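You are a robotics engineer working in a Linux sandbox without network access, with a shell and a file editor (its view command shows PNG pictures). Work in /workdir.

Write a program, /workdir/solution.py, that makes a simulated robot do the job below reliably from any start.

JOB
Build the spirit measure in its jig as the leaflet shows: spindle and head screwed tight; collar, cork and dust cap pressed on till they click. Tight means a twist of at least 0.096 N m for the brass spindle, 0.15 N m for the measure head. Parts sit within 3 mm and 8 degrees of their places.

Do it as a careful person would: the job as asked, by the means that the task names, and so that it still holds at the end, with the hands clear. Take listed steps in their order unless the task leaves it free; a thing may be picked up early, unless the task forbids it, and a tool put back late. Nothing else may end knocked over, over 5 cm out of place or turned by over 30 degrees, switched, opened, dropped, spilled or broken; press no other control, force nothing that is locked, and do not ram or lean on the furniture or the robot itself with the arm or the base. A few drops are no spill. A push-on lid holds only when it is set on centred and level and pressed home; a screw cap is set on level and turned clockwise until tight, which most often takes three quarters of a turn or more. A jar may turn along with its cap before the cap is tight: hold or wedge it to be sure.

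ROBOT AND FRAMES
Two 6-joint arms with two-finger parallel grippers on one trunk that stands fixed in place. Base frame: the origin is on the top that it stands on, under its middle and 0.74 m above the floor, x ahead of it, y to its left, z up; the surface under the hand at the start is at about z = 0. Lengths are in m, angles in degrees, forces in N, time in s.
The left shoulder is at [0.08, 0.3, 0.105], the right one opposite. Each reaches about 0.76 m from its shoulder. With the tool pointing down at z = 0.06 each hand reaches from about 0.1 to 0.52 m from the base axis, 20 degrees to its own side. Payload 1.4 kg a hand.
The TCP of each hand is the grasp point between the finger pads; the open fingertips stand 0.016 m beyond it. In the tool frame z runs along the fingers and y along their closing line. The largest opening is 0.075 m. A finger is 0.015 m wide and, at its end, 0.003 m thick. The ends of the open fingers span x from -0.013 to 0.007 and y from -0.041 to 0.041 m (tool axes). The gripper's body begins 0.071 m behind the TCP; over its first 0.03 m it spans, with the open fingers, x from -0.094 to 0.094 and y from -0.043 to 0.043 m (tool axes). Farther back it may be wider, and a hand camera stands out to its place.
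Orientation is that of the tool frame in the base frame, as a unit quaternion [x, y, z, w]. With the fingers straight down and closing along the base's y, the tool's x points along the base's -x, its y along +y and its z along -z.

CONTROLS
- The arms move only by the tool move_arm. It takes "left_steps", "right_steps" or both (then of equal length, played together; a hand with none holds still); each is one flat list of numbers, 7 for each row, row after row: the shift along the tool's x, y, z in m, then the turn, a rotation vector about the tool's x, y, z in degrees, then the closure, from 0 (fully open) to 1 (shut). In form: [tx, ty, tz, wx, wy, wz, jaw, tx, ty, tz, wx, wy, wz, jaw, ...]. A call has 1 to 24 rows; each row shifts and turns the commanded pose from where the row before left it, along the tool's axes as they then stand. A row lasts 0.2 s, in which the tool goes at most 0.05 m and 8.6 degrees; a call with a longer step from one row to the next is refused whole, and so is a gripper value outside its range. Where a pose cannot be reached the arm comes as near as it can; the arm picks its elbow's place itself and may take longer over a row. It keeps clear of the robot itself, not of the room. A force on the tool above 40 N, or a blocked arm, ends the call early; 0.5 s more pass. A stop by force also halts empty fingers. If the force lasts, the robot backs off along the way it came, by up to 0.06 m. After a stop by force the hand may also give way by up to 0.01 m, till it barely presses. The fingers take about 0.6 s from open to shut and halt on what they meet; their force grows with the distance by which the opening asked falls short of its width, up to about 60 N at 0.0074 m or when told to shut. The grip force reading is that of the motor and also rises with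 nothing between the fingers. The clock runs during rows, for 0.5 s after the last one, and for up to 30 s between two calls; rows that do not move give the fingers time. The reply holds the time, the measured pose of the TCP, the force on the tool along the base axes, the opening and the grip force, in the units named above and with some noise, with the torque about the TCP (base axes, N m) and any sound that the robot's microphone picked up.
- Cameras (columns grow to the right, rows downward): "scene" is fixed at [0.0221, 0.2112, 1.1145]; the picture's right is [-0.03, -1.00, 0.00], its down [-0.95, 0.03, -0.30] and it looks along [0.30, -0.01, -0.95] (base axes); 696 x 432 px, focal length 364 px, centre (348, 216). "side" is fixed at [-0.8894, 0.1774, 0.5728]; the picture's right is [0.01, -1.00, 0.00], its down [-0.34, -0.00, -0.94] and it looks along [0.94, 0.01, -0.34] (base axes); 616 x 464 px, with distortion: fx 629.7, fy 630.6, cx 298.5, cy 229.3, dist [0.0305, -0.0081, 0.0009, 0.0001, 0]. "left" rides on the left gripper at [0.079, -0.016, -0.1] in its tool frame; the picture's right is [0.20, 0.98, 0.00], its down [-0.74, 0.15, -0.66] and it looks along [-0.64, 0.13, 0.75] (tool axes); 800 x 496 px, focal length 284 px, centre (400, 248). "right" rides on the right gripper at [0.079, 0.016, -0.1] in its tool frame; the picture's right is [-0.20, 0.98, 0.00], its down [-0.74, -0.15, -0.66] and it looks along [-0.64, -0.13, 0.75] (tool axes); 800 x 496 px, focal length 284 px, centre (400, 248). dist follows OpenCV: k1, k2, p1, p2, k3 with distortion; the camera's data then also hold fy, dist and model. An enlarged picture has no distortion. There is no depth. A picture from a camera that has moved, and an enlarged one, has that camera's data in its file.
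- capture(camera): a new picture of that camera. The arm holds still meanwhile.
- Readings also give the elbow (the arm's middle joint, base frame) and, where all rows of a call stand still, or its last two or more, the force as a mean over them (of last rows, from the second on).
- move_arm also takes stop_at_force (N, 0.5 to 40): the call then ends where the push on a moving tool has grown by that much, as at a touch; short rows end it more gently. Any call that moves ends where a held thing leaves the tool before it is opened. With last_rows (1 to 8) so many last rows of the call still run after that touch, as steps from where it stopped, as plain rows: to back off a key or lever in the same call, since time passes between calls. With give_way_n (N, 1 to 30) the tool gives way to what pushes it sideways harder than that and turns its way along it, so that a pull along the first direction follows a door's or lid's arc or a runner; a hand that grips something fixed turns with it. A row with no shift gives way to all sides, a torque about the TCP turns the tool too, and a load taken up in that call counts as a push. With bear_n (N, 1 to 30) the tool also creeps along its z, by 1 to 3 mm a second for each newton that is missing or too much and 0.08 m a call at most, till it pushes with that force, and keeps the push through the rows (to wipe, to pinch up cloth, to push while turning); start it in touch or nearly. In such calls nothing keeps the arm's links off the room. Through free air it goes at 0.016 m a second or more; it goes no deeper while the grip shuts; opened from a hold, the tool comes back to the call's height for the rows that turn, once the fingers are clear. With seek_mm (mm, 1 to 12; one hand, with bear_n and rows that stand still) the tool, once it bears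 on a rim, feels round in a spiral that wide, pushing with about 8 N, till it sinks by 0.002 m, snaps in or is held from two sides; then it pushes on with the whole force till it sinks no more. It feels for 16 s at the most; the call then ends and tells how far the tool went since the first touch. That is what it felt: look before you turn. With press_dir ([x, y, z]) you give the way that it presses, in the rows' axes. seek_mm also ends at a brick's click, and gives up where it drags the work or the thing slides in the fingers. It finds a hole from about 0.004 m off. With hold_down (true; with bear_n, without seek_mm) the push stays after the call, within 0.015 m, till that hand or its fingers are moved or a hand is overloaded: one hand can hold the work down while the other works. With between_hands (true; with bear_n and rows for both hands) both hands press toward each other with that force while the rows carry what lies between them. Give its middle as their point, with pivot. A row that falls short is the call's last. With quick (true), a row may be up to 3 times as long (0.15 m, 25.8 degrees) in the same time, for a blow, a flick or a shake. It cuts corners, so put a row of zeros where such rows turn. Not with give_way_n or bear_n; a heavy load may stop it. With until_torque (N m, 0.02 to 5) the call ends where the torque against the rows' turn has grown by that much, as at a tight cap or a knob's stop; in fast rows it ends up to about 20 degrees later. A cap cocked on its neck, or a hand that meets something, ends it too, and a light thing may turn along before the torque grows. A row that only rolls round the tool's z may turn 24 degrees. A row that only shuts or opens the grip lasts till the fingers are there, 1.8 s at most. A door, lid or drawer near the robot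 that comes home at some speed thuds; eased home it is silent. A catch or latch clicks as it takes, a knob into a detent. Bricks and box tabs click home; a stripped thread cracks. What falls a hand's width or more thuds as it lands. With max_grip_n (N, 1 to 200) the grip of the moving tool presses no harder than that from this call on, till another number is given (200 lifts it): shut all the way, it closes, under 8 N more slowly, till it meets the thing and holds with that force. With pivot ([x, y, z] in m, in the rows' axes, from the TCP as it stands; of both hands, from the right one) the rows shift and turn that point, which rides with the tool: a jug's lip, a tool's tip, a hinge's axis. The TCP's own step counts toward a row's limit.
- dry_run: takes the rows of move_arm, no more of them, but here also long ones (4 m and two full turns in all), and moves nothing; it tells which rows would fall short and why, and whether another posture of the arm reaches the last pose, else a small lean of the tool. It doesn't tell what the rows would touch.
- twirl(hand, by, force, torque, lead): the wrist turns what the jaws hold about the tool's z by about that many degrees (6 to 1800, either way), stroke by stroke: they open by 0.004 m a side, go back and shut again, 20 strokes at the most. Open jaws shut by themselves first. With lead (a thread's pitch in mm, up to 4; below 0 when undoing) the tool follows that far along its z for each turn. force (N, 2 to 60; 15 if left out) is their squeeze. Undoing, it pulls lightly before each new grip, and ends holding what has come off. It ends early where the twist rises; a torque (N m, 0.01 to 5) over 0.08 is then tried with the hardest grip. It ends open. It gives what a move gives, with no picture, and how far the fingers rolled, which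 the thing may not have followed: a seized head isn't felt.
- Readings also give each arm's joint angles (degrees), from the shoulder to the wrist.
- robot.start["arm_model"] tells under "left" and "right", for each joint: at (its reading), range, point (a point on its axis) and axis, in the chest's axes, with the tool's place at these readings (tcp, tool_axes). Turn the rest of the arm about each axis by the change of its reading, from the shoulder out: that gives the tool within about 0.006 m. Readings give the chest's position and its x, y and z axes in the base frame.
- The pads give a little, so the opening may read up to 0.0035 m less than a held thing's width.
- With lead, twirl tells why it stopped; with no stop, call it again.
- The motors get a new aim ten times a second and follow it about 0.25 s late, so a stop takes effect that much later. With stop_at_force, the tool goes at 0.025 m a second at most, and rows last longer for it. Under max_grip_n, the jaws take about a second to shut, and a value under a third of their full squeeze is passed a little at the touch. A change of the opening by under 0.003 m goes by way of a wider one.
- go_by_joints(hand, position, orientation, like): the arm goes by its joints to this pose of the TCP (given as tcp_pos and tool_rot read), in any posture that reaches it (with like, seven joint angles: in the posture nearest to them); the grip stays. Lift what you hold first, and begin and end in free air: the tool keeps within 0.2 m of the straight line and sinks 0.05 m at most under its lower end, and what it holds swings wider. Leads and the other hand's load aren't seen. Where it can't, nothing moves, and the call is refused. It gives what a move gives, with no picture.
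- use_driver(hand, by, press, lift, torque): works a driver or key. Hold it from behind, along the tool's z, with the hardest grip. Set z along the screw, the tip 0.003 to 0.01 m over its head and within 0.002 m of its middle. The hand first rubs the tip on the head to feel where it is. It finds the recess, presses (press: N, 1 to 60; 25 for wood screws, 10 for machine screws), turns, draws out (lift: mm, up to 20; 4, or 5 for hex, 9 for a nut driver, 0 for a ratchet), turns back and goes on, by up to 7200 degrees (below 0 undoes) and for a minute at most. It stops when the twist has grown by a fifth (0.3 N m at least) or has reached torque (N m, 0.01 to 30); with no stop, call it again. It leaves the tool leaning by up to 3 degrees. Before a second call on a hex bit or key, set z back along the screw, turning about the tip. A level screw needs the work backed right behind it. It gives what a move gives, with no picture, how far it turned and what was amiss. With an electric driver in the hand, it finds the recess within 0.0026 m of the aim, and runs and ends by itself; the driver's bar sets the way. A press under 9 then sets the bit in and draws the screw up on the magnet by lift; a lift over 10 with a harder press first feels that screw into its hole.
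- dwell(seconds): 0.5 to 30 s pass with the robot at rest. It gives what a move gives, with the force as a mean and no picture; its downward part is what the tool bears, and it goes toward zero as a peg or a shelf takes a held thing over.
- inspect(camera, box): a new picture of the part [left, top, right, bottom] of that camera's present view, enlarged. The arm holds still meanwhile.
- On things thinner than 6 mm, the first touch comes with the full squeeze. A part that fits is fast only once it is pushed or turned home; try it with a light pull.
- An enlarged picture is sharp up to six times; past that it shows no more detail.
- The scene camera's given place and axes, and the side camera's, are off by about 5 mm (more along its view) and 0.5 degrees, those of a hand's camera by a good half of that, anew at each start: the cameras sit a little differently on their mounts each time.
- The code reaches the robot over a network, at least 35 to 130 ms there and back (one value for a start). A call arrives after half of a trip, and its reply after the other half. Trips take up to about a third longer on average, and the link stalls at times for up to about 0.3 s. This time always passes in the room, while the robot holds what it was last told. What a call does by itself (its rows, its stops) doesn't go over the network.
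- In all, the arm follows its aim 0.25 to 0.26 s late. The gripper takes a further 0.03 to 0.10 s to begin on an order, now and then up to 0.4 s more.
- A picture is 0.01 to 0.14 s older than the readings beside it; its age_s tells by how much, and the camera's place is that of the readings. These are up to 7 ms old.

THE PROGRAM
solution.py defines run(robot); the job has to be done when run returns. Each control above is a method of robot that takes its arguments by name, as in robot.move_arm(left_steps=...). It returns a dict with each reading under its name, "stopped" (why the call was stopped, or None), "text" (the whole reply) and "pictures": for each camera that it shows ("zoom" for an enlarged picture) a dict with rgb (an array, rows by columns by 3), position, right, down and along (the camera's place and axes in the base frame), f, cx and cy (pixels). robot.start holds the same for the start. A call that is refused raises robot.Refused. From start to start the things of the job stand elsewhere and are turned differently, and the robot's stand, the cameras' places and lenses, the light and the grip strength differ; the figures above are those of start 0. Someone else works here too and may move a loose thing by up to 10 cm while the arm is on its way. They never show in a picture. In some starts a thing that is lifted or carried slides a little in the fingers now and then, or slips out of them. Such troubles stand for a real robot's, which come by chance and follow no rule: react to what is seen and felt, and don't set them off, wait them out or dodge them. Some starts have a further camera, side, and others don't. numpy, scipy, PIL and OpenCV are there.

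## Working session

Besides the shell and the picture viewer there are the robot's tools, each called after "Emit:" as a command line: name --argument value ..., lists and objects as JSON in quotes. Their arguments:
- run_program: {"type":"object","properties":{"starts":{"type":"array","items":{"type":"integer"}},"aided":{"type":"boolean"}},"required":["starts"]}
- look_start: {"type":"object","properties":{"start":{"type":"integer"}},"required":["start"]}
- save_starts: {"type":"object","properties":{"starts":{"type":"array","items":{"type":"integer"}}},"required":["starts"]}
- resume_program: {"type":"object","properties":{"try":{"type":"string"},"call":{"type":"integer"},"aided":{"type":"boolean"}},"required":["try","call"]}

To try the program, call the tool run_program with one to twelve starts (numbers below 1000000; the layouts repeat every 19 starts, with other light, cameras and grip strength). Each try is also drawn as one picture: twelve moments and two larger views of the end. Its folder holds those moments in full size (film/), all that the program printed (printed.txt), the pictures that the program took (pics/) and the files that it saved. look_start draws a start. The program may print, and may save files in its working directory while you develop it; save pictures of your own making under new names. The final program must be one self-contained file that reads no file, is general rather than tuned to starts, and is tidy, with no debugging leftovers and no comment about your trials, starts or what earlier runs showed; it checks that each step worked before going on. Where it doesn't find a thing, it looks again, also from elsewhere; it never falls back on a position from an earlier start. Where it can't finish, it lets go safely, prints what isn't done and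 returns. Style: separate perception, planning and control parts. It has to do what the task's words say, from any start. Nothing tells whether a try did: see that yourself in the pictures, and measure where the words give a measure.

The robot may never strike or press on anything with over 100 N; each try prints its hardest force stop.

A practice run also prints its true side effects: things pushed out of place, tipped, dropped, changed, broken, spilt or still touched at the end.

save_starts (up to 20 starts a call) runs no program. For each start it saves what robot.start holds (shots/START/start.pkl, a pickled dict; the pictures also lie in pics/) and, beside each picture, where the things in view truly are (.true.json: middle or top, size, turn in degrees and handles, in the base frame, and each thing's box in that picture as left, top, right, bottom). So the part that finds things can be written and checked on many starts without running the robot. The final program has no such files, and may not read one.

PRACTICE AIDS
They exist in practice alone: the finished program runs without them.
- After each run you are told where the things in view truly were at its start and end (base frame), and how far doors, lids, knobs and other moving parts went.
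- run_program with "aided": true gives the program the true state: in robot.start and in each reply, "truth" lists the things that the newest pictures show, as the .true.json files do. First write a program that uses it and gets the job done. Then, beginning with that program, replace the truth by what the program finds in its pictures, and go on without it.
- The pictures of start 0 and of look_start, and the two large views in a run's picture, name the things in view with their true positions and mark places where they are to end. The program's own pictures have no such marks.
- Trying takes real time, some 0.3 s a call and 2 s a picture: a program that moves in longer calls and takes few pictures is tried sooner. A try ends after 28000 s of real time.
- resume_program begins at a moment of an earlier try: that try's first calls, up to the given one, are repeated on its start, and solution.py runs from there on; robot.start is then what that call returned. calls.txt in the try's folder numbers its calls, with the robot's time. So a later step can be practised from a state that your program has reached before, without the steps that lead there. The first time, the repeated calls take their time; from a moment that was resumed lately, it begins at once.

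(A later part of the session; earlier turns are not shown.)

```bash
cd /workdir; cat sol/o_fitter.py
```

```text
class Thread:
    """Tells from the turns and the twists so far how to go on with a screw, and when it is tight."""
    FIRM = 0.45    # N m

    def __init__(self, step):
        self.length, self.wanted = step.turns * 2 * np.pi, step.twist
        self.turned = self.strained = 0.0
        self.idle_torques, self.tight = [], False

    @property
    def bites(self):
        return self.strained > 0

    @property
    def overturned(self):
        return self.turned > self.length + 2 * 2 * np.pi

    def take_up(self, over_seat):
        """Goes on with a screw that is seen so far over its seat."""
        self.turned = min(self.turned, self.length - 2 * np.pi * (over_seat - 1.5 * MM) / PITCH)
        self.turned, self.tight = np.clip(self.turned, 0, self.length), False

    def next_turn(self, most):
        free = min(self.length - self.turned - 80 * DEG, most)
        return 3.5 * DEG if self.bites else max(free, 10 * DEG)

    def record(self, turn, torque):
        """It is tight at a firm twist, or once the pads have slipped round it for a while at more than is wanted."""
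        self.turned += turn
        if self.turned < self.length - 40 * DEG:
            self.idle_torques.append(torque)
            return
        strain = torque - np.clip(np.median(self.idle_torques or [0]), -0.12, 0.03)
        if strain > (1.1 * self.wanted if self.bites else 0.08):
            self.strained += turn
        else:
            self.strained = max(self.strained - 2 * turn, 0.0)
        self.tight = strain > self.FIRM or (self.strained > 45 * DEG and self.turned > self.length + 25 * DEG)


class Fitter:
    """Puts one part into the jig and makes it fast there."""
    SEARCH = np.array([(0, 0), (0, 0), (1.1, 0), (-1.1, 0), (0, .9), (0, -.9), (2, 0), (-2, 0), (0, 0)]) * MM

    def __init__(self, room, inspector, name):
        self.room, self.inspector, self.name, self.step = room, inspector, name, STEPS[name]
        self.entry, self.seat = self.step.entry * MM, self.step.seat * MM
        self.inside = self.entry - self.step.depth * MM
        self.thread, self.sounds, self.entered, self.failures = Thread(self.step), [], False, 0
        self.arm = self.held = self.usual_hold = self.plan = self.yaw = self.jig = self.axis = None

    def begin(self, arm, held):
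        """Plans the work of a hand that holds the part so."""
        self.plan = plan_fitting(self.room, arm.hand, self.name, held)
        if self.plan is None:
            raise Failure(f'the {self.name} cannot be brought to the jig as it is held')
        self.arm, self.held, self.yaw, self.jig = arm, held, self.plan.yaw, self.room.jig
        self.axis = self.jig @ self.room.built.get(self.step.guide, np.eye(4))
        arm.sounds = self.sounds

    @property
    def foot(self):
        return self.held[:3, 3]

    @property
    def height(self):
        """The height of the part's foot in the jig."""
        return apply(inverse(self.jig), apply(self.arm.pose, self.foot))[2]

    @property
    def off_axis(self):
        return np.linalg.norm(apply(inverse(self.axis) @ self.arm.pose, self.foot)[:2])

    def on_axis(self, height, turn=0.0):
        """The tool's pose with the part's foot on the axis at that height in the jig, turned clockwise."""
        base = apply(inverse(self.jig), self.axis[:3, 3])[2]
        return self.axis @ upright(UP * (height - base), self.yaw - turn - yaw_of(self.axis)) @ inverse(self.held)

    def hold(self, held):
        self.held, self.arm.load = held, (SHAPES[self.name], held)

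    def look(self):
        self.jig, self.axis = self.inspector.sight_axis(self.arm, self.name, self.jig)
        self.held = self.arm.load[1]
        if SHAPES[self.name].bar is not None:
            self.yaw += wrap(yaw_of(self.jig) - self.yaw, np.pi)

    def bring(self):
        arm, top = self.arm, stack_top(self.room)
        arm.travel(self.on_axis(top + 14 * MM))
        self.look()
        if top > self.entry + 2 * MM:
            if self.height > top + 9 * MM:
                arm.slide(self.on_axis(top + 6 * MM), 5 * MM)
            for _ in range(3):
                if self.off_axis < 1.2 * MM:
                    break
                arm.nudge(arm.correction(self.on_axis(self.height), self.foot))
        arm.slide(self.on_axis(self.entry + 4.5 * MM), 8 * MM)

    def line_up(self, offset):
        """Brings the foot over the entry, onto the arc along which the shoulder will lower it."""
        arm, moves = self.arm, 0
        self.look()
        for attempt in range(10):
            gap = np.clip(self.height - self.entry, 2.3 * MM, 5.5 * MM)
            goal = arm.before_dip(shifted(self.on_axis(self.entry - 0.5 * MM), offset), self.foot, gap + 0.5 * MM)
            miss = apply(goal - arm.pose, self.foot)
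            turn = np.linalg.norm(untwist(goal @ inverse(arm.pose))[3:])
            note('line', miss * 1000, turn / DEG, 'over', (self.height - self.entry) * 1000)
            if np.linalg.norm(miss) < (0.5 + 0.04 * attempt) * MM and turn < 1.8 * DEG:
                return
            if np.linalg.norm(miss) > 5 * MM or turn > 4 * DEG:
                arm.slide(goal, 5 * MM)
                moves += 4
            else:
                arm.nudge(arm.correction(goal, self.foot))
                moves += 1
            if moves >= 4:
                self.look()
                moves = 0

    def sink(self):
        """Lowers the part onto the entry and bears lightly on it; True if it has gone in."""
        arm, inside = self.arm, self.inside
        if self.step.action == 'let in':
            arm.dip(self.foot, self.height - self.entry + 4.5 * MM)
            self.look()
            self.report('seen')
            return self.off_axis < 1.0 * MM
        arm.dip(self.foot, self.height - self.entry + 8 * MM)
        self.report('dip')
        if self.height > inside - 1 * MM:
            arm.wiggle()
            self.report('wiggle')
        if inside < self.height < self.entry - 3 * MM:
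            arm.dip(self.foot, 4 * MM)
            self.report('dip')
        self.look()
        self.report('seen')
        return self.height < inside and self.off_axis < 3 * MM

    def judge_distance(self):
        """A part that stands on the entry shows how its distance from the camera was misjudged."""
        sight = unit(self.foot - self.arm.mount[:3, 3])
        farther = (self.entry - self.height) / (self.arm.pose[2, :3] @ sight)
        most = 6 * SHAPES[self.name].roughness
        note('farther', farther * 1000)
        self.hold(shifted(self.held, sight * np.clip(0.7 * farther, -most, most)))

    def enter(self):
        for ahead, across in self.SEARCH:
            self.line_up(rot_z(heading_and_tilt(self.arm.pose)[0]) @ [ahead, across, 0])
            if self.sink():
                self.thread, self.entered = Thread(self.step), True
                return
            if self.step.action != 'let in':
                self.judge_distance()
            self.arm.dip(self.foot, self.height - self.entry - 4.5 * MM)
        raise Failure(f'the {self.name} does not go in')

    def report(self, word):
        arm = self.arm
        local = apply(inverse(self.axis), apply(arm.pose, self.foot))
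        note(word, 'h', self.height * 1000, 'off', local[:2] * 1000, 'lean', lean_of(inverse(self.axis) @ arm.pose @ self.held) / DEG, 'w', arm.opening * 1000, arm._reading[arm.hand + '_wrist_force'], arm._reading[arm.hand + '_wrist_torque'], (arm.command - arm.joints) / DEG)

    def lower(self, height):
        """Lets the part down along its guide till it rests."""
        arm = self.arm
        if self.height > height + 2 * MM:
            arm.slide(self.on_axis(height - 1 * MM), 4 * MM, free=False)
            self.report('lower')
        for _ in range(3):
            if self.height < height + 0.8 * MM:
                return
            before = self.height
            arm.dip(self.foot, self.height - height + 4 * MM)
            arm.wiggle()
            self.report('lower')
            if before - self.height < 1 * MM:
                return

    @property
    def clicked(self):
        return [sound for sound in self.sounds if sound in ('snap', 'pop')][-1:] == ['snap']

    def press(self):
        self.arm.shut(self.step.squeeze)
        for force in (6, 12, 18, 24, 30):
            self.arm.lean_on(self.foot, -UP * force)
            self.report('press %d' % force)
            if self.clicked and force > 6:
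                break
        self.arm.lean_on(self.foot, -UP * 2)
        self.report('eased')

    def sweep(self, height, start, end, step=8 * DEG):
        """The poses of a turn about the axis, from one angle of the stroke to another."""
        count = max(2, int(np.ceil(abs(end - start) / step)))
        return [self.on_axis(height, turn) for turn in np.linspace(start, end, count + 1)]

    @property
    def stroke_angle(self):
        """How far the hand stands turned from the start of its stroke."""
        turn = heading_and_tilt(self.on_axis(0.0))[0] - heading_and_tilt(self.arm.pose)[0]
        return wrap(turn - self.plan.stroke / 2) + self.plan.stroke / 2

    @property
    def straightest(self):
        """The angle of the stroke at which the wrist is turned least."""
        return np.clip(stance_of(self.arm.hand, self.on_axis(self.seat))[3], 0, self.plan.stroke)

    def open_and_turn_back(self, height, angle):
        arm = self.arm
        arm.open_to(usual_width(self.name) + 14 * MM)
        self.held = self.usual_hold
        arm.follow(self.sweep(height, self.stroke_angle, angle)[1:])
        arm.relax()

    def move_onto(self, goal, tolerance):
        for _ in range(3):
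            if np.linalg.norm(apply(goal - self.arm.pose, self.foot)) > tolerance:
                self.arm.nudge(self.arm.correction(goal, self.foot))

    def take_hold(self, height):
        """Shuts the fingers, which stand round the part, on it; gives its height as it is then seen."""
        arm, yaw = self.arm, self.yaw - yaw_of(self.jig)
        self.jig, fit = self.inspector.measure_seat(arm, self.name, self.jig, [height], yaw)
        if fit.support > 0.25:
            self.axis, height = self.jig @ upright(fit.position), fit.position[2]
        goal = self.on_axis(height, self.stroke_angle)
        self.move_onto(goal, 2 * MM)
        arm.shut(self.step.squeeze or Handler.GRIP)
        if not -4.5 * MM < arm.opening - usual_width(self.name) < 2 * MM:
            raise Failure(f'the fingers missed the {self.name} in the jig')
        self.hold(centred(SHAPES[self.name], inverse(arm.pose) @ goal @ self.held))
        self.report('shut')
        return height

    def stroke(self, height):
        """Turns briskly while the seat is far, then in short steps; True once the twist shows that it is tight."""
        arm, push, thread = self.arm, -UP * 2.5, self.thread
        angle = self.stroke_angle
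        while angle < self.plan.stroke - 3 * DEG + thread.bites * 15 * DEG:
            more = thread.next_turn(self.plan.stroke - angle)
            poses = self.sweep(height, angle, angle + more, (8 if more > 15 * DEG else 4) * DEG)
            torque = arm.turn(poses, self.foot, push)
            thread.record(more, torque)
            note('turn %.0f twist %.2f strained %.0f' % (thread.turned / DEG, torque, thread.strained / DEG))
            angle += more
            if thread.tight:
                return True
        return False

    def screw(self):
        self.usual_hold = inverse(grasp_pose(np.eye(4), *heading_and_tilt(inverse(self.held)), self.step.grip * MM))
        height = self.height
        self.arm.shut(self.step.squeeze)
        while not self.stroke(height) and not self.thread.overturned:
            self.open_and_turn_back(height, 0.0)
            height = self.take_hold(height)
            TRUE(self.name)
        self.arm.relax()
        self.report('relaxed')
        self.open_and_turn_back(height, self.straightest)

    def over_stack(self, height):
        """The height of the part's foot, were it held with the fingertips just over all that is in the jig."""
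        top = max(stack_top(self.room), height + SHAPES[self.name].height)
        return top + 6 * MM - apply(inverse(self.held), UP * FINGERTIP)[2]

    def let_go(self):
        rise = self.over_stack(max(self.seat, min(self.height, self.entry))) - self.height
        self.arm.open_to(wide_opening(usual_width(self.name)))
        self.arm.withdraw(UP * rise)

    @property
    def fastened(self):
        return {'screw': self.thread.tight or self.thread.overturned, 'press': self.clicked}.get(self.step.action, True)

    def examine(self):
        """Looks for the part in the jig and notes it as built if it is fast in its place, else as loose."""
        room, name, yaw = self.room, self.name, self.yaw - yaw_of(self.jig)
        top = max(self.entry, stack_top(room))
        for heights in ([self.seat], np.arange(self.seat, top + 6 * MM, 6 * MM)):
            self.jig, fit = self.inspector.measure_seat(self.arm, name, self.jig, heights, yaw)
            if fit.support > 0.42:
                break
        if self.entered:
            room.loose.pop(name, None)
            self.entered = fit.support > 0.25
        else:
            self.entered = fit.support > 0.5 and self.inspector.shows_colour(self.arm, name, self.jig, fit.pose)
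        seated = self.entered and abs(fit.position[2] - self.seat) < 2.7 * MM and stands(fit.pose)
        if seated and self.fastened:
            room.loose.pop(name, None)
            room.built[name] = upright([*np.clip(fit.position[:2], -0.7 * MM, 0.7 * MM), self.seat], yaw_of(fit.pose))
            return
        if not seated and fit.support < 0.6:
            self.check_askew(np.arange(self.entry - 3 * MM, top + 10 * MM, 14 * MM))
        if not self.entered:
            raise Failure(f'the {name} is not in the jig')
        room.make_sure(name, room.jig @ fit.pose)

    def check_askew(self, heights):
        """Fails if the part lies askew on the stack, with its foot at about one of the heights."""
        middles = apply(self.jig, np.outer(heights + SHAPES[self.name].height / 2, UP))
        pose = self.inspector.identify(self.arm, self.name, middles, 14 * MM)
        if pose is None:
            return
        pose = inverse(self.jig) @ pose
        if not stands(pose) or np.linalg.norm(pose[:2, 3]) > 3 * MM:
            self.entered = False
            self.room.make_sure(self.name, self.room.jig @ pose)
            raise Failure(f'the {self.name} lies askew on the stack')

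    def finish(self):
        if self.step.action == 'set':
            self.lower(self.seat)
        if self.step.action == 'press':
            self.lower(self.seat + 1 * MM)
            self.press()
        if self.step.action == 'screw':
            self.screw()
        self.let_go()
        self.examine()

    def fit(self, arm):
        """Puts in the part that the hand holds."""
        self.begin(arm, arm.load[1])
        self.bring()
        self.enter()
        self.finish()

    def hover(self, turn):
        """Takes the open hand over the stack; gives the pose that it aims at."""
        above = self.on_axis(self.over_stack(self.entry), turn)
        self.arm.travel(tilted_into_reach(self.room, self.arm.hand, above))
        return above

    @property
    def on_rim(self):
        """Whether the part is a ring that has caught on the rim of the bore into which it should drop."""
        if self.step.action != 'let in' or self.name not in self.room.loose:
            return False
        x, y, z = apply(inverse(self.room.jig), self.room.loose[self.name][:3, 3])
        return np.hypot(x, y) < 12 * MM and self.seat < z < self.entry + 6 * MM

    def push_in(self):
        """Closes the fingers on the ring's high side till it drops in."""
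        arm, ring = self.arm, self.room.loose[self.name]
        x, y, _ = (ring - self.room.jig)[:3, 3] - ring[:3, 2] * SHAPES[self.name].radius
        turn = heading_and_tilt(self.on_axis(0.0))[0] - np.arctan2(y, x) - np.pi / 2
        turn = self.straightest + wrap(turn - self.straightest, np.pi)
        goal = self.on_axis(self.entry + 1 * MM, turn)
        arm.set_opening(FULL_OPENING)
        arm.glide(self.hover(turn), goal)
        self.move_onto(goal, 0.8 * MM)
        arm.open_to(usual_width(self.name) - 5 * MM)
        self.entered = True

    def look_for(self, arm, held):
        """Looks whether a lost part has fallen onto the stack."""
        self.begin(arm, held)
        arm.set_opening(FULL_OPENING)
        self.hover(self.straightest)
        self.examine()

    def refit(self, arm, held):
        """Looks for the part in the jig and, if it is there but not in its place, takes it again and goes on."""
        room, name = self.room, self.name
        self.begin(arm, held)
        arm.set_opening(wide_opening(usual_width(name)))
        if self.on_rim:
            self.push_in()
            self.let_go()
        above = self.hover(self.straightest)
        self.examine()
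        if name in room.built or self.step.action == 'let in':
            return
        height = room.loose[name][2, 3]
        arm.glide(above, self.on_axis(height, self.straightest))
        height = self.take_hold(height)
        del room.loose[name]
        self.thread.take_up(height - self.seat)
        if height > self.entry - 1 * MM and not self.thread.turned:
            self.entered = False
            arm.dip(self.foot, min(height - self.entry - 4.5 * MM, 0))
            self.enter()
        self.finish()
```

```bash
cd /workdir; cat tmp/dev.py; cat tmp/run_u.py; cat tmp/fake2.py; cat tmp/inject.py
```

```text
import pickle, time
np.set_printoptions(precision=2, suppress=True, linewidth=220)
LOG = []; TEXT = []; DATA = []; ROBOT = [None]; CLOCK = [0.0]
def fmt(a):
    if isinstance(a, (float, np.floating)): return '%.2f' % a
    return str(a)
def note(*words, view=None, bodies=(), others=()):
    line = '%5.0f ' % CLOCK[0] + ' '.join(fmt(w) for w in words)
    if view is not None:
        im = np.ascontiguousarray(view.rgb).clip(0, 255).astype(np.uint8)
        LOG.append(dict(text=line, jpg=cv2.imencode('.webp', im, [cv2.IMWRITE_WEBP_QUALITY, 101])[1], f=view.focal, c=view.centre, pose=view.pose, bodies=[(describe(s), p) for s, p in bodies], others=[(describe(s), p) for s, p in others]))
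        line = '[%d] ' % (len(LOG) - 1) + line
    TEXT.append(line)
def describe(s):
    for n, t in SHAPES.items():
        if t is s: return n
    if isinstance(s, Group): return ('Group', [(describe(a), p) for a, p in s.bodies])
    if isinstance(s, Fingers): return (type(s).__name__, s.half * 2)
    return (type(s).__name__,)
class Spy:
    def __init__(s, robot): s._r = robot; s.start = robot.start; s.Refused = robot.Refused; s.truth = {t['name']: t for t in robot.start.get('truth', [])}; s.n = 0; ROBOT[0] = s
    def __getattr__(s, name):
        def call(**k):
            r = getattr(s._r, name)(**k); s.n += 1
            CLOCK[0] = r.get('time_s', CLOCK[0])
            s.truth.update({t['name']: t for t in r.get('truth', [])})
            extra = [l for l in r['text'].split('\n') if l and not l.startswith(('left_', 'right_', 'time_s', 'chest')) and 'joints allow' not in l and 'stops so far' not in l] if name not in ('inspect', 'capture') else []
            if extra or r.get('stopped'): note('  call', s.n, name, str(r.get('stopped'))[:80], [e[:110] for e in extra if not e.startswith('stopped')])
            return r
        return call
def save():
    pickle.dump(LOG, open('log.pkl', 'wb')); pickle.dump(DATA, open('data.pkl', 'wb')); open('notes.txt', 'w').write('\n'.join(TEXT) + '\n')
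WORLD = {}; OVER = {}
def TRUE(name, fresh=False):
    if not ROBOT[0].truth: return
    if fresh: ROBOT[0].capture(camera='scene')
    t = ROBOT[0].truth.get(name)
    if t: note('   true', name, t['foot_top_z'], 'yaw', t['yaw'], 'tilt', t['tilt'], t['centre'][:2])
def SEEN(sight, found, room):
    T = ROBOT[0].truth; words = []
    for n, f in found.items():
        e = np.linalg.norm((f.pose - room.loose[n])[:2, 3]) * 1000 if n in room.loose else -np.linalg.norm(f.pose[:2, 3] - T[n]['centre'][:2]) * 1000 if n in T else -1
        words.append('%s %.2f/%.0f%s' % (n.split()[0 if 'seal' in n else 1], f.merit, e, '!!' if abs(e) > 25 else ''))
    note('seen:', ', '.join(words), '' if room.rest is not None else 'NO REST', view=sight.view, bodies=[(SHAPES[n], f.pose) for n, f in found.items()])
    LOG[-1]['seen'] = np.packbits(sight.seen > 0); LOG[-1]['truth'] = dict(T)
def TROUBLE(name, failure):
    TRUE(name, True); CHECKPOINT('trouble')
def CHECKPOINT(label, extra=None):
    room, arms = WORLD['room'], WORLD['arms']
    plain = lambda o, skip: {k: v for k, v in o.__dict__.items() if k not in skip}
    state = dict(n=ROBOT[0].n, cal=room.calibration.__dict__, room=plain(room, ['calibration']), more=WORLD.get('more', lambda: None)(),
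                 arms={h: (plain(a, ['robot', 'room', 'calibration', 'friction', 'load', '_reading', '_lens']), a.friction.__dict__, a.load and (describe(a.load[0]), a.load[1]),
                           {k: v for k, v in a._lens.items() if k != 'rgb'}) for h, a in arms.items()})
    WORLD.setdefault('ck', {})[ROBOT[0].n] = pickle.dumps(state)
    pickle.dump(WORLD['ck'], open('ck.pkl', 'wb')); note('checkpoint', label, 'call', ROBOT[0].n)
def restore(robot, run, n):
    state = pickle.loads(pickle.load(open('/workdir/runs/%s/ck.pkl' % run, 'rb'))[n])
    room = Room(Calibration()); room.calibration.__dict__.update(state['cal']); room.__dict__.update(state['room']); arms = {}
    for h, (d, f, load, lens) in state['arms'].items():
        a = arms[h] = Arm.__new__(Arm); a.__dict__.update(d); a.robot, a.room, a.calibration = robot, room, room.calibration
        a.friction = Friction(h); a.friction.__dict__.update(f); a.load = load and (SHAPES[load[0]], load[1]); a._reading = robot.start
        a._lens = dict(lens, rgb=np.zeros((496, 800, 3), np.uint8))
    robot.n = n
    return room, arms, state
def restore_builder(robot, run, n):
    room, arms, state = restore(robot, run, n)
    b = Builder.__new__(Builder); b.room, b.arms = room, arms; b.lookout = Lookout(robot, room, arms); b.scout = Scout(room, arms, b.lookout); b.inspector = Inspector(room); b.handler = Handler(room, b.inspector)
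    b.hands, hand, b.lookout.scene_error = state['more']; b.arm = arms.get(hand); watch(b)
    return b
def watch(b):
    WORLD.update(room=b.room, arms=b.arms, more=lambda: (b.hands, b.arm and b.arm.hand, b.lookout.scene_error))

class Dropper(Spy):
    """Development test: opens the fingers in mid-carry."""
    left = None
    def move_arm(s, **k):
        hand = next(h for h in SIDES if h + '_steps' in k); rows = np.reshape(k[hand + '_steps'], (-1, 7)).copy()
        call = Spy.__getattr__(s, 'move_arm'); arm = WORLD['arms'][hand]
        if s.left is None or arm.load is None or len(rows) < 5 or rows[0, 6] < 1:
            return call(**k)
        if s.left >= len(rows) - 3:
            s.left = max(0, s.left - len(rows) + 3); return call(**k)
        n, s.left = s.left, None
        rows = np.vstack([rows[:n + 2], np.zeros((3, 7))])[:24]; rows[n:, 6] = max(0, 1 - (arm.opening + .012) / .075)
        call(**{hand + '_steps': [float(v) for v in rows.ravel()]})
        r = dict(call(**{hand + '_steps': [0.] * 6 + [1.]})); r['stopped'] = 'the held thing left the tool'
        note('TESTDROP at', read_pose(hand, r)[:3, 3], 'from jig', np.linalg.norm((read_pose(hand, r) - WORLD['room'].jig)[:2, 3]))
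        return r
def run(robot):
    robot = Dropper(robot)
    try:
        rnd = np.random.default_rng(int(abs(robot.start['left_tcp_pos'][0]) * 1e4) + int(abs(robot.start['right_tcp_pos'][1]) * 1e4))
        build, line_up = Builder.build, Fitter.line_up
        def test_build(self, name):
            robot.left = int(rnd.integers(2, 30)) if rnd.random() < .5 else None
            build(self, name)
        def test_line_up(self, offset):
            robot.left = None; line_up(self, offset)
        Builder.build, Fitter.line_up = test_build, test_line_up
        builder = Builder(robot); watch(builder); builder.run()
    finally:
        save()
# stand-in robot with stubbed vision, for catching programming errors in planning and control
exec(open('solution.py').read())
import sys,os
N=int(sys.argv[1]); LAY=pickle.load(open('/workdir/tmp/layouts.pkl','rb'))[N%19]
class Fake:
    class Refused(Exception): pass
    def __init__(s,n):
        s.start=pickle.load(open(f'/workdir/shots/{n}/start.pkl','rb')); s.start['truth']=list(LAY.values()); s.r=dict(s.start); s.p={h:read_pose(h,s.r) for h in SIDES}
        s.m={h:inverse(s.p[h])@camera_pose(s.r['pictures'][h]) for h in SIDES}; s.r['stopped']=None
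    def upd(s,h):
        q=np.degrees(joints_for(h,s.p[h])); g=SIDES[h]
        s.r.update({h+'_tcp_pos':s.p[h][:3,3],h+'_tool_rot':Rotation.from_matrix(s.p[h][:3,:3]).as_quat(),h+'_joint angles':[-g*q[0],q[1],0,q[2],q[3],90-g*q[4],-g*q[5]]})
    def move_arm(s,**k):
        for h in SIDES:
            rows=np.reshape(k.get(h+'_steps',[]),(-1,7)); assert len(rows)<=24
            for r in rows:
                assert np.linalg.norm(r[:3])<=.05 and np.linalg.norm(r[3:6])<=8.6
                s.p[h]=s.p[h]@twist(np.r_[r[:3],np.radians(r[3:6])]); s.r[h+'_gripper_width']=.075*(1-r[6]) or CUR[1]; s.r['time_s']+=.2
            if len(rows): s.upd(h)
        s.r['time_s']+=.6; s.r['text']=''; return dict(s.r)
    def go_by_joints(s,hand,position,orientation,like):
        s.p[hand]=frame(Rotation.from_quat(orientation).as_matrix(),position); s.upd(hand); s.r['time_s']+=.8; s.r['text']=''; return dict(s.r)
    def capture(s,camera):
        p=dict(s.start['pictures'][camera])
        if camera in SIDES: C=s.p[camera]@s.m[camera]; p.update(position=C[:3,3],right=C[:3,0],down=C[:3,1],along=C[:3,2])
        return dict(pictures={camera:p},text='')
    def inspect(s,camera,box):
        p=s.capture(camera)['pictures'][camera]; H,W=p['rgb'].shape[:2]; k=W/(box[2]-box[0])
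        p.update(rgb=cv2.resize(p['rgb'][box[1]:box[3],box[0]:box[2]],(W,H)),f=p['f']*k,cx=(p['cx']-box[0])*k,cy=(p['cy']-box[1])*k)
        return dict(pictures={'zoom':p},text='')
CUR=[None,0]
_take=Handler.take
def take(self,arm,name,grasp,fit): CUR[:]=name,grasp.width; return _take(self,arm,name,grasp,fit)
Handler.take=take
def fit_outline(view,shape,guess,spread,*a,**k): return Fit(guess, spread.copy() if np.ndim(spread)==2 else np.diag(np.square(spread)), .9, 100)
def fit_jig(view,guess,others,doubt): return Fit(guess,np.eye(6)*1e-6,.9,100)
_note=note
def note(*w,**k):
    _note(*w)
    if 'view' in k: LOG.append({})
_roam=Route.roam
def roam(self,m):
    t=time.time(); w=_roam(self,m); print('roam',m,w and len(w),'%.1f s'%(time.time()-t),CUR); return w
Route.roam=roam
_screw=Fitter.screw; FIT=[None]
def screw(self): FIT[0]=self; return _screw(self)
Fitter.screw=screw
_turn=Arm.turn
def turn(self,*a,**k):
    _turn(self,*a,**k); f=FIT[0]; return max(0,f.thread.turned-f.step.turns*2*np.pi)*1.2
Arm.turn=turn
_sink=Fitter.sink
def sink(self): _sink(self); return True
Fitter.sink=sink
class Seen:
    def __init__(s,p): s.pose,s.merit=p,1
def truth_pose(t): return upright(np.array(t['centre']) - UP * SHAPES[t['name']].height / 2, t['yaw'] * DEG)
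def loose_parts(self,sight,reach):
    room=self.room; t=LAY['seal rest']; room.rest=upright(np.array(t['centre']) * [1, 1, 0], t['yaw'] * DEG)
    return {n:Seen(truth_pose(LAY[n])) for n in STEPS if n not in room.loose and n not in room.built}
Lookout.loose_parts=loose_parts
def identify(self,arm,name,middles,search,level=None):
    m=np.reshape(middles,(-1,3))[0]; return upright(m-UP*SHAPES[name].height/2,LAY[name]['yaw']*DEG)
Inspector.identify=identify
_press=Fitter.press
def press(self): _press(self); self.sounds.append('snap')
Fitter.press=press
_th=Fitter.take_hold
def take_hold(self,h): CUR[:]=self.name,usual_width(self.name); return _th(self,h)
Fitter.take_hold=take_hold
if len(sys.argv)>2: exec(open(sys.argv[2]).read())
os.chdir('/tmp'); t=time.time()
try: run(Fake(N))
finally: open('/tmp/fake_notes%d.txt'%N,'w').write('\n'.join(TEXT)); print('\n'.join(l[:200] for l in TEXT if any(w in l for w in ('relay','FAIL')))[:5000],time.time()-t, CLOCK)
room=WORLD['room']
print('done',N,len(room.built))
RND=np.random.default_rng(N)
_mv=Fake.move_arm
def mv(s,**k):
    r=_mv(s,**k); u=RND.random()
    if u<.012: r['stopped']='force'
    elif u<.024:
        for h in SIDES:
            if h+'_steps' in k and k[h+'_steps'][-1]==1: r[h+'_gripper_width']=0.001
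    return r
Fake.move_arm=mv
_lp=Lookout.loose_parts
Lookout.loose_parts=lambda self,s,r: {n:v for n,v in _lp(self,s,r).items() if RND.random()<.6}
```

```bash
cd /workdir; cat sol/g_views.py sol/n_hands.py sol/m_scout.py; cat sol/g_survey.py
```

```text
def part_corners(name, pose):
    shape = SHAPES[name]
    return apply(pose, [(x * shape.extent, y * shape.radius, z) for x in (-1, 1) for y in (-1, 1)
                        for z in (0, shape.height)])


class Inspector:
    """Measures single parts, loose, held or built in, with a hand's camera."""

    def __init__(self, room):
        self.room = room

    def identify(self, arm, name, middles, search, level=None):
        """The pose of a part that lies in any way with its middle near one of the points, or None."""
        shape = SHAPES[name]
        view = arm.look(middles, np.hypot(shape.extent, shape.height / 2) + search + 10 * MM)
        others = [arm.fingers, *self.room.bodies_near(middles[0], (name,))]
        return find_attitude(Sight(view, covered(view, finger_pieces(arm))), name, middles, others, search, level)

    def locate(self, arm, name, before=None):
        """Corrects a loose part's pose, perhaps building on an earlier fit; None if it is not there."""
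        guess, doubt = self.room.loose[name], 25 * MM if before is None else 3 * MM
        spread = loose_spread(name, guess, doubt)
        if before is not None:
            spread = before.covariance + np.diag(np.square([.8 * MM, .8 * MM, .5 * MM, .3 * DEG, .3 * DEG, .3 * DEG]))
        view = arm.look(part_corners(name, guess), doubt)
        fit = fit_part(view, name, guess, spread, [arm.fingers, *self.room.bodies((name,))], doubt)
        note('locate', name, fit.support, (fit.position - guess[:3, 3]) * 1000, 'z', fit.position[2] * 1000, view=view, bodies=[(SHAPES[name], fit.pose)], others=[arm.fingers])
        if fit.support < 0.3:
            return before if fit.support > 0.1 else None
        self.room.loose[name] = fit.pose
        return fit

    def pinpoint(self, arm, name):
        """Makes sure of the loose part over which the hand hovers, with a wide and a close view."""
        fit = self.locate(arm, name)
        if fit is None:
            self.room.astray.add(name)
            raise Failure(f'the {name} is not as it was seen')
        fit.covariance += np.diag(np.square([1 * MM, 1 * MM, 1 * MM, 0, 0, 0]))
        return self.locate(arm, name, fit) or fit

    def measure_hold(self, arm, name, doubt, others=()):
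        """Corrects the pose of the part in the hand; False if it was not made out."""
        shape, held = arm.load
        corners = part_corners(name, arm.pose @ held)
        view = arm.look([corners, corners - UP * 10 * MM], 4 * doubt)
        fit = fit_held(view, name, arm.pose, held, [arm.fingers, *others], doubt)
        new = inverse(arm.pose) @ fit.pose
        note('held', name, fit.support, new[:3, 3] * 1000, (new - held)[:3, 3] * 1000, new[:2, 2] / DEG, view=view, bodies=[(shape, fit.pose)], others=[arm.fingers])
        if fit.support < 0.3:
            return False
        arm.load = shape, new
        return True

    def check_hold(self, arm, name, view, others=()):
        """Measures the part in the hand anew if the view shows that it has slid."""
        shape, held = arm.load
        fit = fit_held(view, name, arm.pose, held, [arm.fingers, *others], 0.7 * MM)
        slid = np.linalg.norm(apply(fit.pose - arm.pose @ held, [0 if shape.bar is None else shape.extent, 0, 0]))
        note('check', fit.support, slid * 1000)
        if fit.support < 0.3 or slid > 0.8 * MM + shape.roughness:
            self.measure_hold(arm, name, (2 if fit.support < 0.4 else 1) * MM, others)

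    def stack(self):
        """The jig with all that is in it."""
        return Group([(Jig(), np.eye(4))] + [(SHAPES[name], pose) for name, pose in self.room.built.items()])

    def stack_corners(self):
        top = stack_top(self.room)
        half = Jig.HALF if top < 0.08 else Jig.BLOCK[:2]
        return apply(self.room.jig, np.vstack([level_border(*half, max(top - 0.09, 0), 0.02), UP * top]))

    def fit_stack(self, view, jig, others):
        """The jig's pose in a view, from the outline of all that is built."""
        middle = frame(None, UP * max(stack_top(self.room) - 0.04, 0))
        stack = Group([(self.stack(), inverse(middle))])
        spread = np.array([1.5 * MM, 1.5 * MM, 0.8 * MM, .4 * DEG, .4 * DEG, .4 * DEG])
        fit = best_fit(view, stack, jig @ middle, spread, others, 4 * MM)
        note('stack', fit.support, untwist(inverse(self.room.jig @ middle) @ fit.pose) * np.repeat([1000, 1 / DEG], 3), view=view, bodies=[(stack, fit.pose)], others=others)
        return fit.pose @ inverse(middle)

    def sight_axis(self, arm, name, jig):
        """The jig's pose and that of the part which guides the held one, as this hand sees them."""
        room, guide = self.room, STEPS[name].guide
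        shape, held = arm.load
        view = arm.look(np.vstack([self.stack_corners(), part_corners(name, arm.pose @ held)]), 5 * MM)
        self.check_hold(arm, name, view, [(self.stack(), jig)])
        others = [arm.fingers, (shape, arm.pose @ arm.load[1])]
        jig = self.fit_stack(view, jig, others)
        if guide == 'jig':
            return jig, jig
        others += [(SHAPES[other], jig @ pose) for other, pose in room.built.items() if other != guide]
        spread = np.array([.4 * MM, .4 * MM, .15 * MM, .15 * DEG, .15 * DEG, .3 * DEG])
        fit = fit_outline(view, SHAPES[guide], jig @ room.built[guide], spread, others, reach=1.0 * MM)
        note('guide', fit.support, fit.points, (inverse(jig) @ fit.pose)[:3, 3] * 1000, (inverse(jig) @ fit.pose)[:2, 2] / DEG)
        return jig, fit.pose

    def measure_seat(self, arm, name, jig, heights, yaw=0.0):
        """The jig's pose, and the fit in its frame of a part that stands on its axis at about one of the heights."""
        shape, guesses = SHAPES[name], [upright(UP * height, yaw) for height in heights]
        corners = [part_corners(name, jig @ guess) for guess in guesses]
        view = arm.look(np.vstack([self.stack_corners(), *corners]), 8 * MM)
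        jig = self.fit_stack(view, jig, [arm.fingers, (shape, jig @ guesses[0])])
        spread = np.array([.4 * MM, .4 * MM, 3 * MM, 1 * DEG, 1 * DEG, 1 * DEG])
        others = [arm.fingers, (self.stack(), jig)]
        fits = [best_fit(view, shape, jig @ guess, spread, others, 8 * MM) for guess in guesses]
        fit = max(fits, key=lambda fit: fit.support)
        note('seat', name, fit.support, (inverse(jig) @ fit.pose)[:3, 3] * 1000, (inverse(jig) @ fit.pose)[:2, 2] / DEG, view=view, bodies=[(self.stack(), jig), (shape, fit.pose)], others=[arm.fingers])
        fit.pose = inverse(jig) @ fit.pose
        return jig, fit

    def shows_colour(self, arm, name, jig, pose):
        """Whether a part's colour shows at that pose in the jig."""
        view = arm.look(part_corners(name, jig @ pose), 30 * MM)
        sight = Sight(view, covered(view, finger_pieces(arm)))
        share = colour_share(sight, SHAPES[name], jig @ pose, [arm.fingers, (self.stack(), jig)])
        note('colour', name, share, view=view, bodies=[(SHAPES[name], jig @ pose)])
        return share > 0.3


class Handler:
    """Takes parts from the table and puts them down."""
    GRIP = 20

    def __init__(self, room, inspector):
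        self.room, self.inspector = room, inspector

    def take(self, arm, name, grasp, fit):
        """Takes the part over which the hand hovers, and lifts it."""
        try:
            self.reach(arm, name, grasp, fit)
            self.grip(arm, name, grasp)
        except Failure:
            self.room.mishaps.append(grasp.pose)
            self.room.astray.add(name)
            raise
        del self.room.loose[name]
        if not stands(grasp.part):
            self.room.astray.add(name)
        arm.withdraw(grasp.retreat)
        if not self.inspector.measure_hold(arm, name, 0.7 * MM):
            self.inspector.measure_hold(arm, name, 2.5 * MM)

    def reach(self, arm, name, grasp, fit):
        tip, slides = UP * FINGERTIP, 0
        if np.linalg.norm(apply(grasp.hover - arm.pose, tip)[:2]) > 5 * MM:
            arm.slide(grasp.hover)
        for attempt in range(10):
            miss = rot_z(-grasp.heading) @ apply(grasp.pose - arm.pose, tip)
            note('reach', miss * 1000)
            if np.all(abs(miss) < np.array([2.5, 2, 1.0 if grasp.grip < 2 * MM else 1.6]) * MM * max(1, attempt / 4)):
                return
            if np.linalg.norm(miss) < 8 * MM:
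                arm.nudge(arm.correction(grasp.pose, tip, 2 * DEG))
                continue
            slides += 1
            if slides > 3:
                break
            arm.slide(grasp.pose)
            fit = self.inspector.locate(arm, name, fit)
            if fit is None:
                raise Failure(f'the {name} is no longer there')
            grasp.part = fit.pose
        raise Failure(f'the fingers do not get to the {name}')

    def grip(self, arm, name, grasp):
        held = centred(SHAPES[name], inverse(arm.pose) @ grasp.part)
        arm.shut(self.GRIP)
        note('shut', name, arm.opening * 1000, arm._reading[arm.hand + '_finger_force'])
        if not -4.5 * MM < arm.opening - grasp.width < 2 * MM:
            raise Failure(f'the fingers missed the {name}')
        arm.load = SHAPES[name], held

    def put_down(self, arm, name, put):
        def goal():
            return release_pose(name, arm.load[1], put.heading, put.tilt, put.part[:3, 3])

        shape = SHAPES[name]
        arm.travel(shifted(goal(), put.retreat))
        self.inspector.check_hold(arm, name, arm.look(part_corners(name, arm.pose @ arm.load[1])))
        arm.slide(shifted(goal(), UP * 5 * MM))
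        middle = shape.middle(arm.load[1])
        for _ in range(5):
            before = apply(arm.pose, middle)[2]
            arm.dip(middle, 4 * MM)
            note('lower', shape.lowest(arm.pose @ arm.load[1]) * 1000, tip_height(arm.pose) * 1000, 'lean', lean_of(arm.pose @ arm.load[1]) / DEG)
            if before - apply(arm.pose, middle)[2] < 1.5 * MM:
                break
        part = arm.pose @ arm.load[1]
        if stands(part):
            self.room.loose[name] = upright(part[:3, 3] * [1, 1, 0], yaw_of(part))
        else:
            self.room.loose[name] = part
            self.room.astray.add(name)
        arm.open_to(wide_opening(arm.opening))
        arm.withdraw(put.retreat)
        TRUE(name, True)


class Scout:
    """Takes the arms to where the cameras see what is needed."""
    VIEWS = 8

    def __init__(self, room, arms, lookout):
        self.room, self.arms, self.lookout = room, arms, lookout

    def find_fixtures(self):
        """If the arms hide the jig or the leaflet, they are drawn straight in, and the hands look as well."""
        lookout = self.lookout
        if lookout.note_fixtures(lookout.scene_sight()):
            return
        for inward in (0, 45, -20):
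            for arm in self.arms.values():
                bearing = stance_of(arm.hand, arm.pose)[1]
                turn = np.clip(-SIDES[arm.hand] * inward * DEG - bearing, -90 * DEG, 90 * DEG)
                arm.travel(pose_of(arm.hand, [0.2, bearing, 0.13, turn, 0]))
                self.room.arms[arm.hand] = arm.bulk()
            if lookout.note_fixtures(lookout.scene_sight()):
                return
            if any(lookout.note_fixtures(lookout.hand_sight(arm)) for arm in self.arms.values()):
                return
        raise Failure('the jig and its leaflet are not in sight')

    def sweep(self, arm, names):
        """Looks from one pose after another till the parts are found."""
        for pose in lookout_poses(self.room, arm.hand):
            if all(self.room.knows(name) for name in names):
                return
            with suppress(Failure):
                arm.travel(pose)
            self.lookout.look_around(arm)

    def measure_mount(self, arm):
        """Finds where the hand's camera sits from how it sees the fingers; False unless three views agree."""
        tool, spread = inverse(arm.mount), np.repeat([3.5 * MM, 0.3 * DEG], 3)
        for opening in (FULL_OPENING, 20 * MM, 45 * MM):
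            arm.open_to(opening)
            fit = self.lookout.sight_fingers(arm, tool, spread)
            if fit.support < 0.55:
                return False
            tool, spread = fit.pose, fit.covariance * 1.5
        arm.mount = inverse(tool)
        return True

    def calibrate(self, arm):
        """Learns an arm's errors from views of the jig; False if it has seen too little."""
        room, measured, jig = self.room, False, self.room.jig
        for count in (self.VIEWS, 2 * self.VIEWS):
            for pose in calibration_poses(room, arm.hand, count):
                if room.calibration.count(arm.hand) < self.VIEWS:
                    with suppress(Failure):
                        arm.travel(pose)
                        measured = measured or self.measure_mount(arm)
                        if measured:
                            self.lookout.sight_jig(arm)
        self.lookout.correct_scene((room.jig - jig)[:3, 3])
        v = room.calibration.values[arm.hand]; note(arm.hand, room.calibration.count(arm.hand), v[:18] / DEG, v[18:21] * 1000, v[21:24] / DEG, room.jig[:2, 3] * 1000, self.lookout.scene_error * 1000)  #dev
        return room.calibration.count(arm.hand) >= 2

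def blind_spots(view, groups):
    """The pixels of a view that are covered by groups of spheres."""
    mask = np.zeros(view.rgb.shape[:2], np.uint8)
    for spheres in groups:
        depths = view.depths(spheres[:, :3])
        for (x, y), depth, radius in zip(view.pixels(spheres[:, :3]), depths, spheres[:, 3]):
            if depth > 2 * radius and max(abs(x), abs(y)) < 9999:
                cv2.circle(mask, (int(x), int(y)), int(view.focal * radius / depth) + 2, 1, -1)
    return mask


def covered(view, bodies):
    """The pixels of a view that are covered by convex bodies, each given by its corners."""
    mask = np.zeros(view.rgb.shape[:2], np.uint8)
    for corners in bodies:
        ahead = corners[view.depths(corners) > 0.01]
        if len(ahead):
            cv2.fillConvexPoly(mask, cv2.convexHull(view.pixels(ahead).astype(np.int32)), 1)
    return cv2.dilate(mask, np.ones((5, 5), np.uint8))


def finger_pieces(arm):
    """A hand's fingers as convex bodies."""
    pieces = []
    for side in (-1, 1):
        sections = [[(Fingers.EDGE - x, side * (arm.opening / 2 + y), Fingers.TIP - back)
                     for x in (0, width) for y in (0, thickness)]
                    for back, width, thickness in zip(Fingers.BACK, Fingers.WIDTH, Fingers.THICKNESS)]
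        pieces += [apply(arm.pose, lower + upper) for lower, upper in zip(sections, sections[1:])]
    return pieces


def fixture_pieces(room):
    """The leaflet and all that is in the jig, with a margin, as convex bodies."""
    pieces = [apply(room.leaflet, leaflet_face(np.linspace(-.22, .22, 9), np.linspace(0, 1.02, 6)))]
    if room.built:
        pieces.append(apply(room.jig, [(x, y, z) for x in (-.05, .05) for y in (-.015, .015) for z in (0, .035)]))
        pieces.append(apply(room.jig, np.vstack([AROUND * 0.03 + UP * z for z in (0.02, stack_top(room) + 5 * MM)])))
    return pieces


class Lookout:
    """Takes the pictures from which the room and the arms' errors are learned."""
    JIG_CORNERS = level_border(.065, .04, .005, .065)
    HAND_RANGE = 0.45

    def __init__(self, robot, room, arms):
        self.robot, self.room, self.arms = robot, room, arms
        self.scene_error = np.zeros(3)

    def hand_sight(self, arm):
        view = arm.look()
        others = [other.bulk() for other in self.arms.values() if other is not arm]
        return Sight(view, covered(view, finger_pieces(arm)) | blind_spots(view, others))

    def scene_sight(self, zoom=1):
        """The scene camera's view, pieced together from enlarged tiles over the work area."""
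        picture = self.robot.capture(camera='scene')['pictures']['scene']
        view = View(picture, shifted(camera_pose(picture), self.scene_error))
        if zoom > 1:
            mosaic = cv2.resize(view.rgb, None, fx=zoom, fy=zoom, interpolation=cv2.INTER_LINEAR)
            wanted = view.pixels(self.room.open_spots(0.04))
            for tile in np.unique(wanted[view.shows(wanted)] * zoom // view.size, axis=0):
                box = [int(v) for v in np.r_[tile * view.size, (tile + 1) * view.size] // zoom]
                picture = self.robot.inspect(camera='scene', box=box)['pictures']['zoom']
                scale = view.focal * zoom / picture['f']
                x, y = view.centre * zoom - np.array([picture['cx'], picture['cy']]) * scale + (scale - 1) / 2
                cv2.warpAffine(np.asarray(picture['rgb']), np.array([[scale, 0, x], [0, scale, y]]),
                               mosaic.shape[1::-1], mosaic, cv2.INTER_LINEAR, cv2.BORDER_TRANSPARENT)
            cx, cy = view.centre * zoom
            view = View(dict(rgb=mosaic, f=view.focal * zoom, cx=cx, cy=cy), view.pose)
        return Sight(view, blind_spots(view, [arm.bulk() * [1, 1, 1, 0.8] for arm in self.arms.values()]))

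    def note_fixtures(self, sight):
        """Notes the jig and the leaflet as far as they show; True once both are known."""
        room, jig = self.room, find_jig(sight)
        if jig is not None and (room.jig is None or np.linalg.norm((jig - room.jig)[:3, 3]) < 0.08):
            room.calibration.set_rough_jig(jig)
        leaflet = None if room.jig is None else find_leaflet(sight, room.jig)
        room.leaflet = room.leaflet if leaflet is None else leaflet
        return room.leaflet is not None

    def loose_parts(self, sight, reach):
        """The parts that are not yet built in and that show within reach of the view's camera."""
        room, eye = self.room, sight.view.eye
        sight.seen &= covered(sight.view, fixture_pieces(room)) == 0
        grids = room.open_spots(6 * MM), room.open_spots(3 * MM)
        coarse, spots = (grid[np.linalg.norm(grid - eye, axis=1) < reach] for grid in grids)
        rest = find_rest(sight, coarse) if room.rest is None or reach > self.HAND_RANGE else None
        room.rest = room.rest if rest is None else rest
        on_rest, on_plate = room.on_rest(spots), room.on_plate(spots)
        table, choices = spots[~on_rest & ~on_plate], []
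        for name in [name for name in STEPS if name not in room.built]:
            choices.append((name, np.eye(4), table))
            if name in SEALS or name in room.astray:
                choices.append((name, frame(None, UP * REST_HEIGHT), spots[on_rest]))
            if name in room.astray:
                choices.append((name, frame(None, UP * Jig.THICKNESS), spots[on_plate]))
                choices += [(name, SHAPES[name].laid(leaning(lean * DEG), 1 * MM), spots) for lean in FALLEN[name]]
        found = find_parts(sight, choices, room.doubtful)
        SEEN(sight, found, room)
        return found

    def note_parts(self, sight, reach):
        """Notes the parts that a sight shows. Someone may have moved them a little way."""
        room = self.room
        for name, found in self.loose_parts(sight, reach).items():
            place = found.pose[:3, 3]
            old = room.loose.get(name, found.pose)[:3, 3]
            moved, trust = np.linalg.norm(place - old), room.trust.get(name, 1.0) * (name in room.loose)
            steep = unit(sight.view.eye - place)[2] > 0.6
            if name in room.loose and name not in room.astray and not stands(room.loose[name]):
                better = False
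            elif moved < 0.035:
                better = found.merit > trust or (found.merit > 0.25 and steep)
            else:
                better = found.merit > trust + 0.1 or (found.merit > 0.38 and moved < 0.13 and sight.shows(old))
            if better:
                room.loose[name] = found.pose
                room.trust[name] = max(found.merit, trust * (moved < 0.035))

    def survey(self, sight):
        self.note_parts(sight, np.inf)

    def look_around(self, arm):
        self.note_parts(self.hand_sight(arm), self.HAND_RANGE)

    def sight_fingers(self, arm, tool, spread):
        """The fit of the tool's pose in the frame of the hand's camera, from a guess of it."""
        tips = apply(arm.pose, [(0, y * (arm.opening / 2 + 10 * MM), z) for y in (-1, 1) for z in (-.025, .015)])
        view = arm.look(tips)
        fit = fit_fingers(view, arm.opening, view.pose @ tool, spread)
        note('mount', arm.hand, fit.support, untwist(arm._given_mount @ inverse(view.pose) @ fit.pose) * 1000, view=view, bodies=[(FingerEdges(arm.opening), fit.pose)])
        fit.pose = inverse(view.pose) @ fit.pose
        return fit

    def sight_jig(self, arm):
        """Takes a picture of the jig and learns from it; False if the jig was not made out."""
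        room, calibration = self.room, self.room.calibration
        first = calibration.count(arm.hand) == 0
        doubt = 50 * MM if first else 25 * MM
        view = arm.look(apply(room.jig, self.JIG_CORNERS), doubt * 0.8)
        fit = fit_jig(view, room.jig, [arm.fingers, *room.bodies()], doubt)
        note('jig', arm.hand, fit.support, untwist(inverse(room.jig) @ fit.pose) * np.repeat([1000, 1 / DEG], 3), view=view, bodies=[(Jig(), fit.pose)])
        if fit.support < 0.48:
            return False
        calibration.learn(arm.hand, arm.joints, arm.sense, fit)
        return True

    def correct_scene(self, shift):
        """Takes in that the jig, and so all that the scene camera shows, lies shifted from where it seemed."""
        self.room.shift(shift)
        self.scene_error += shift
```

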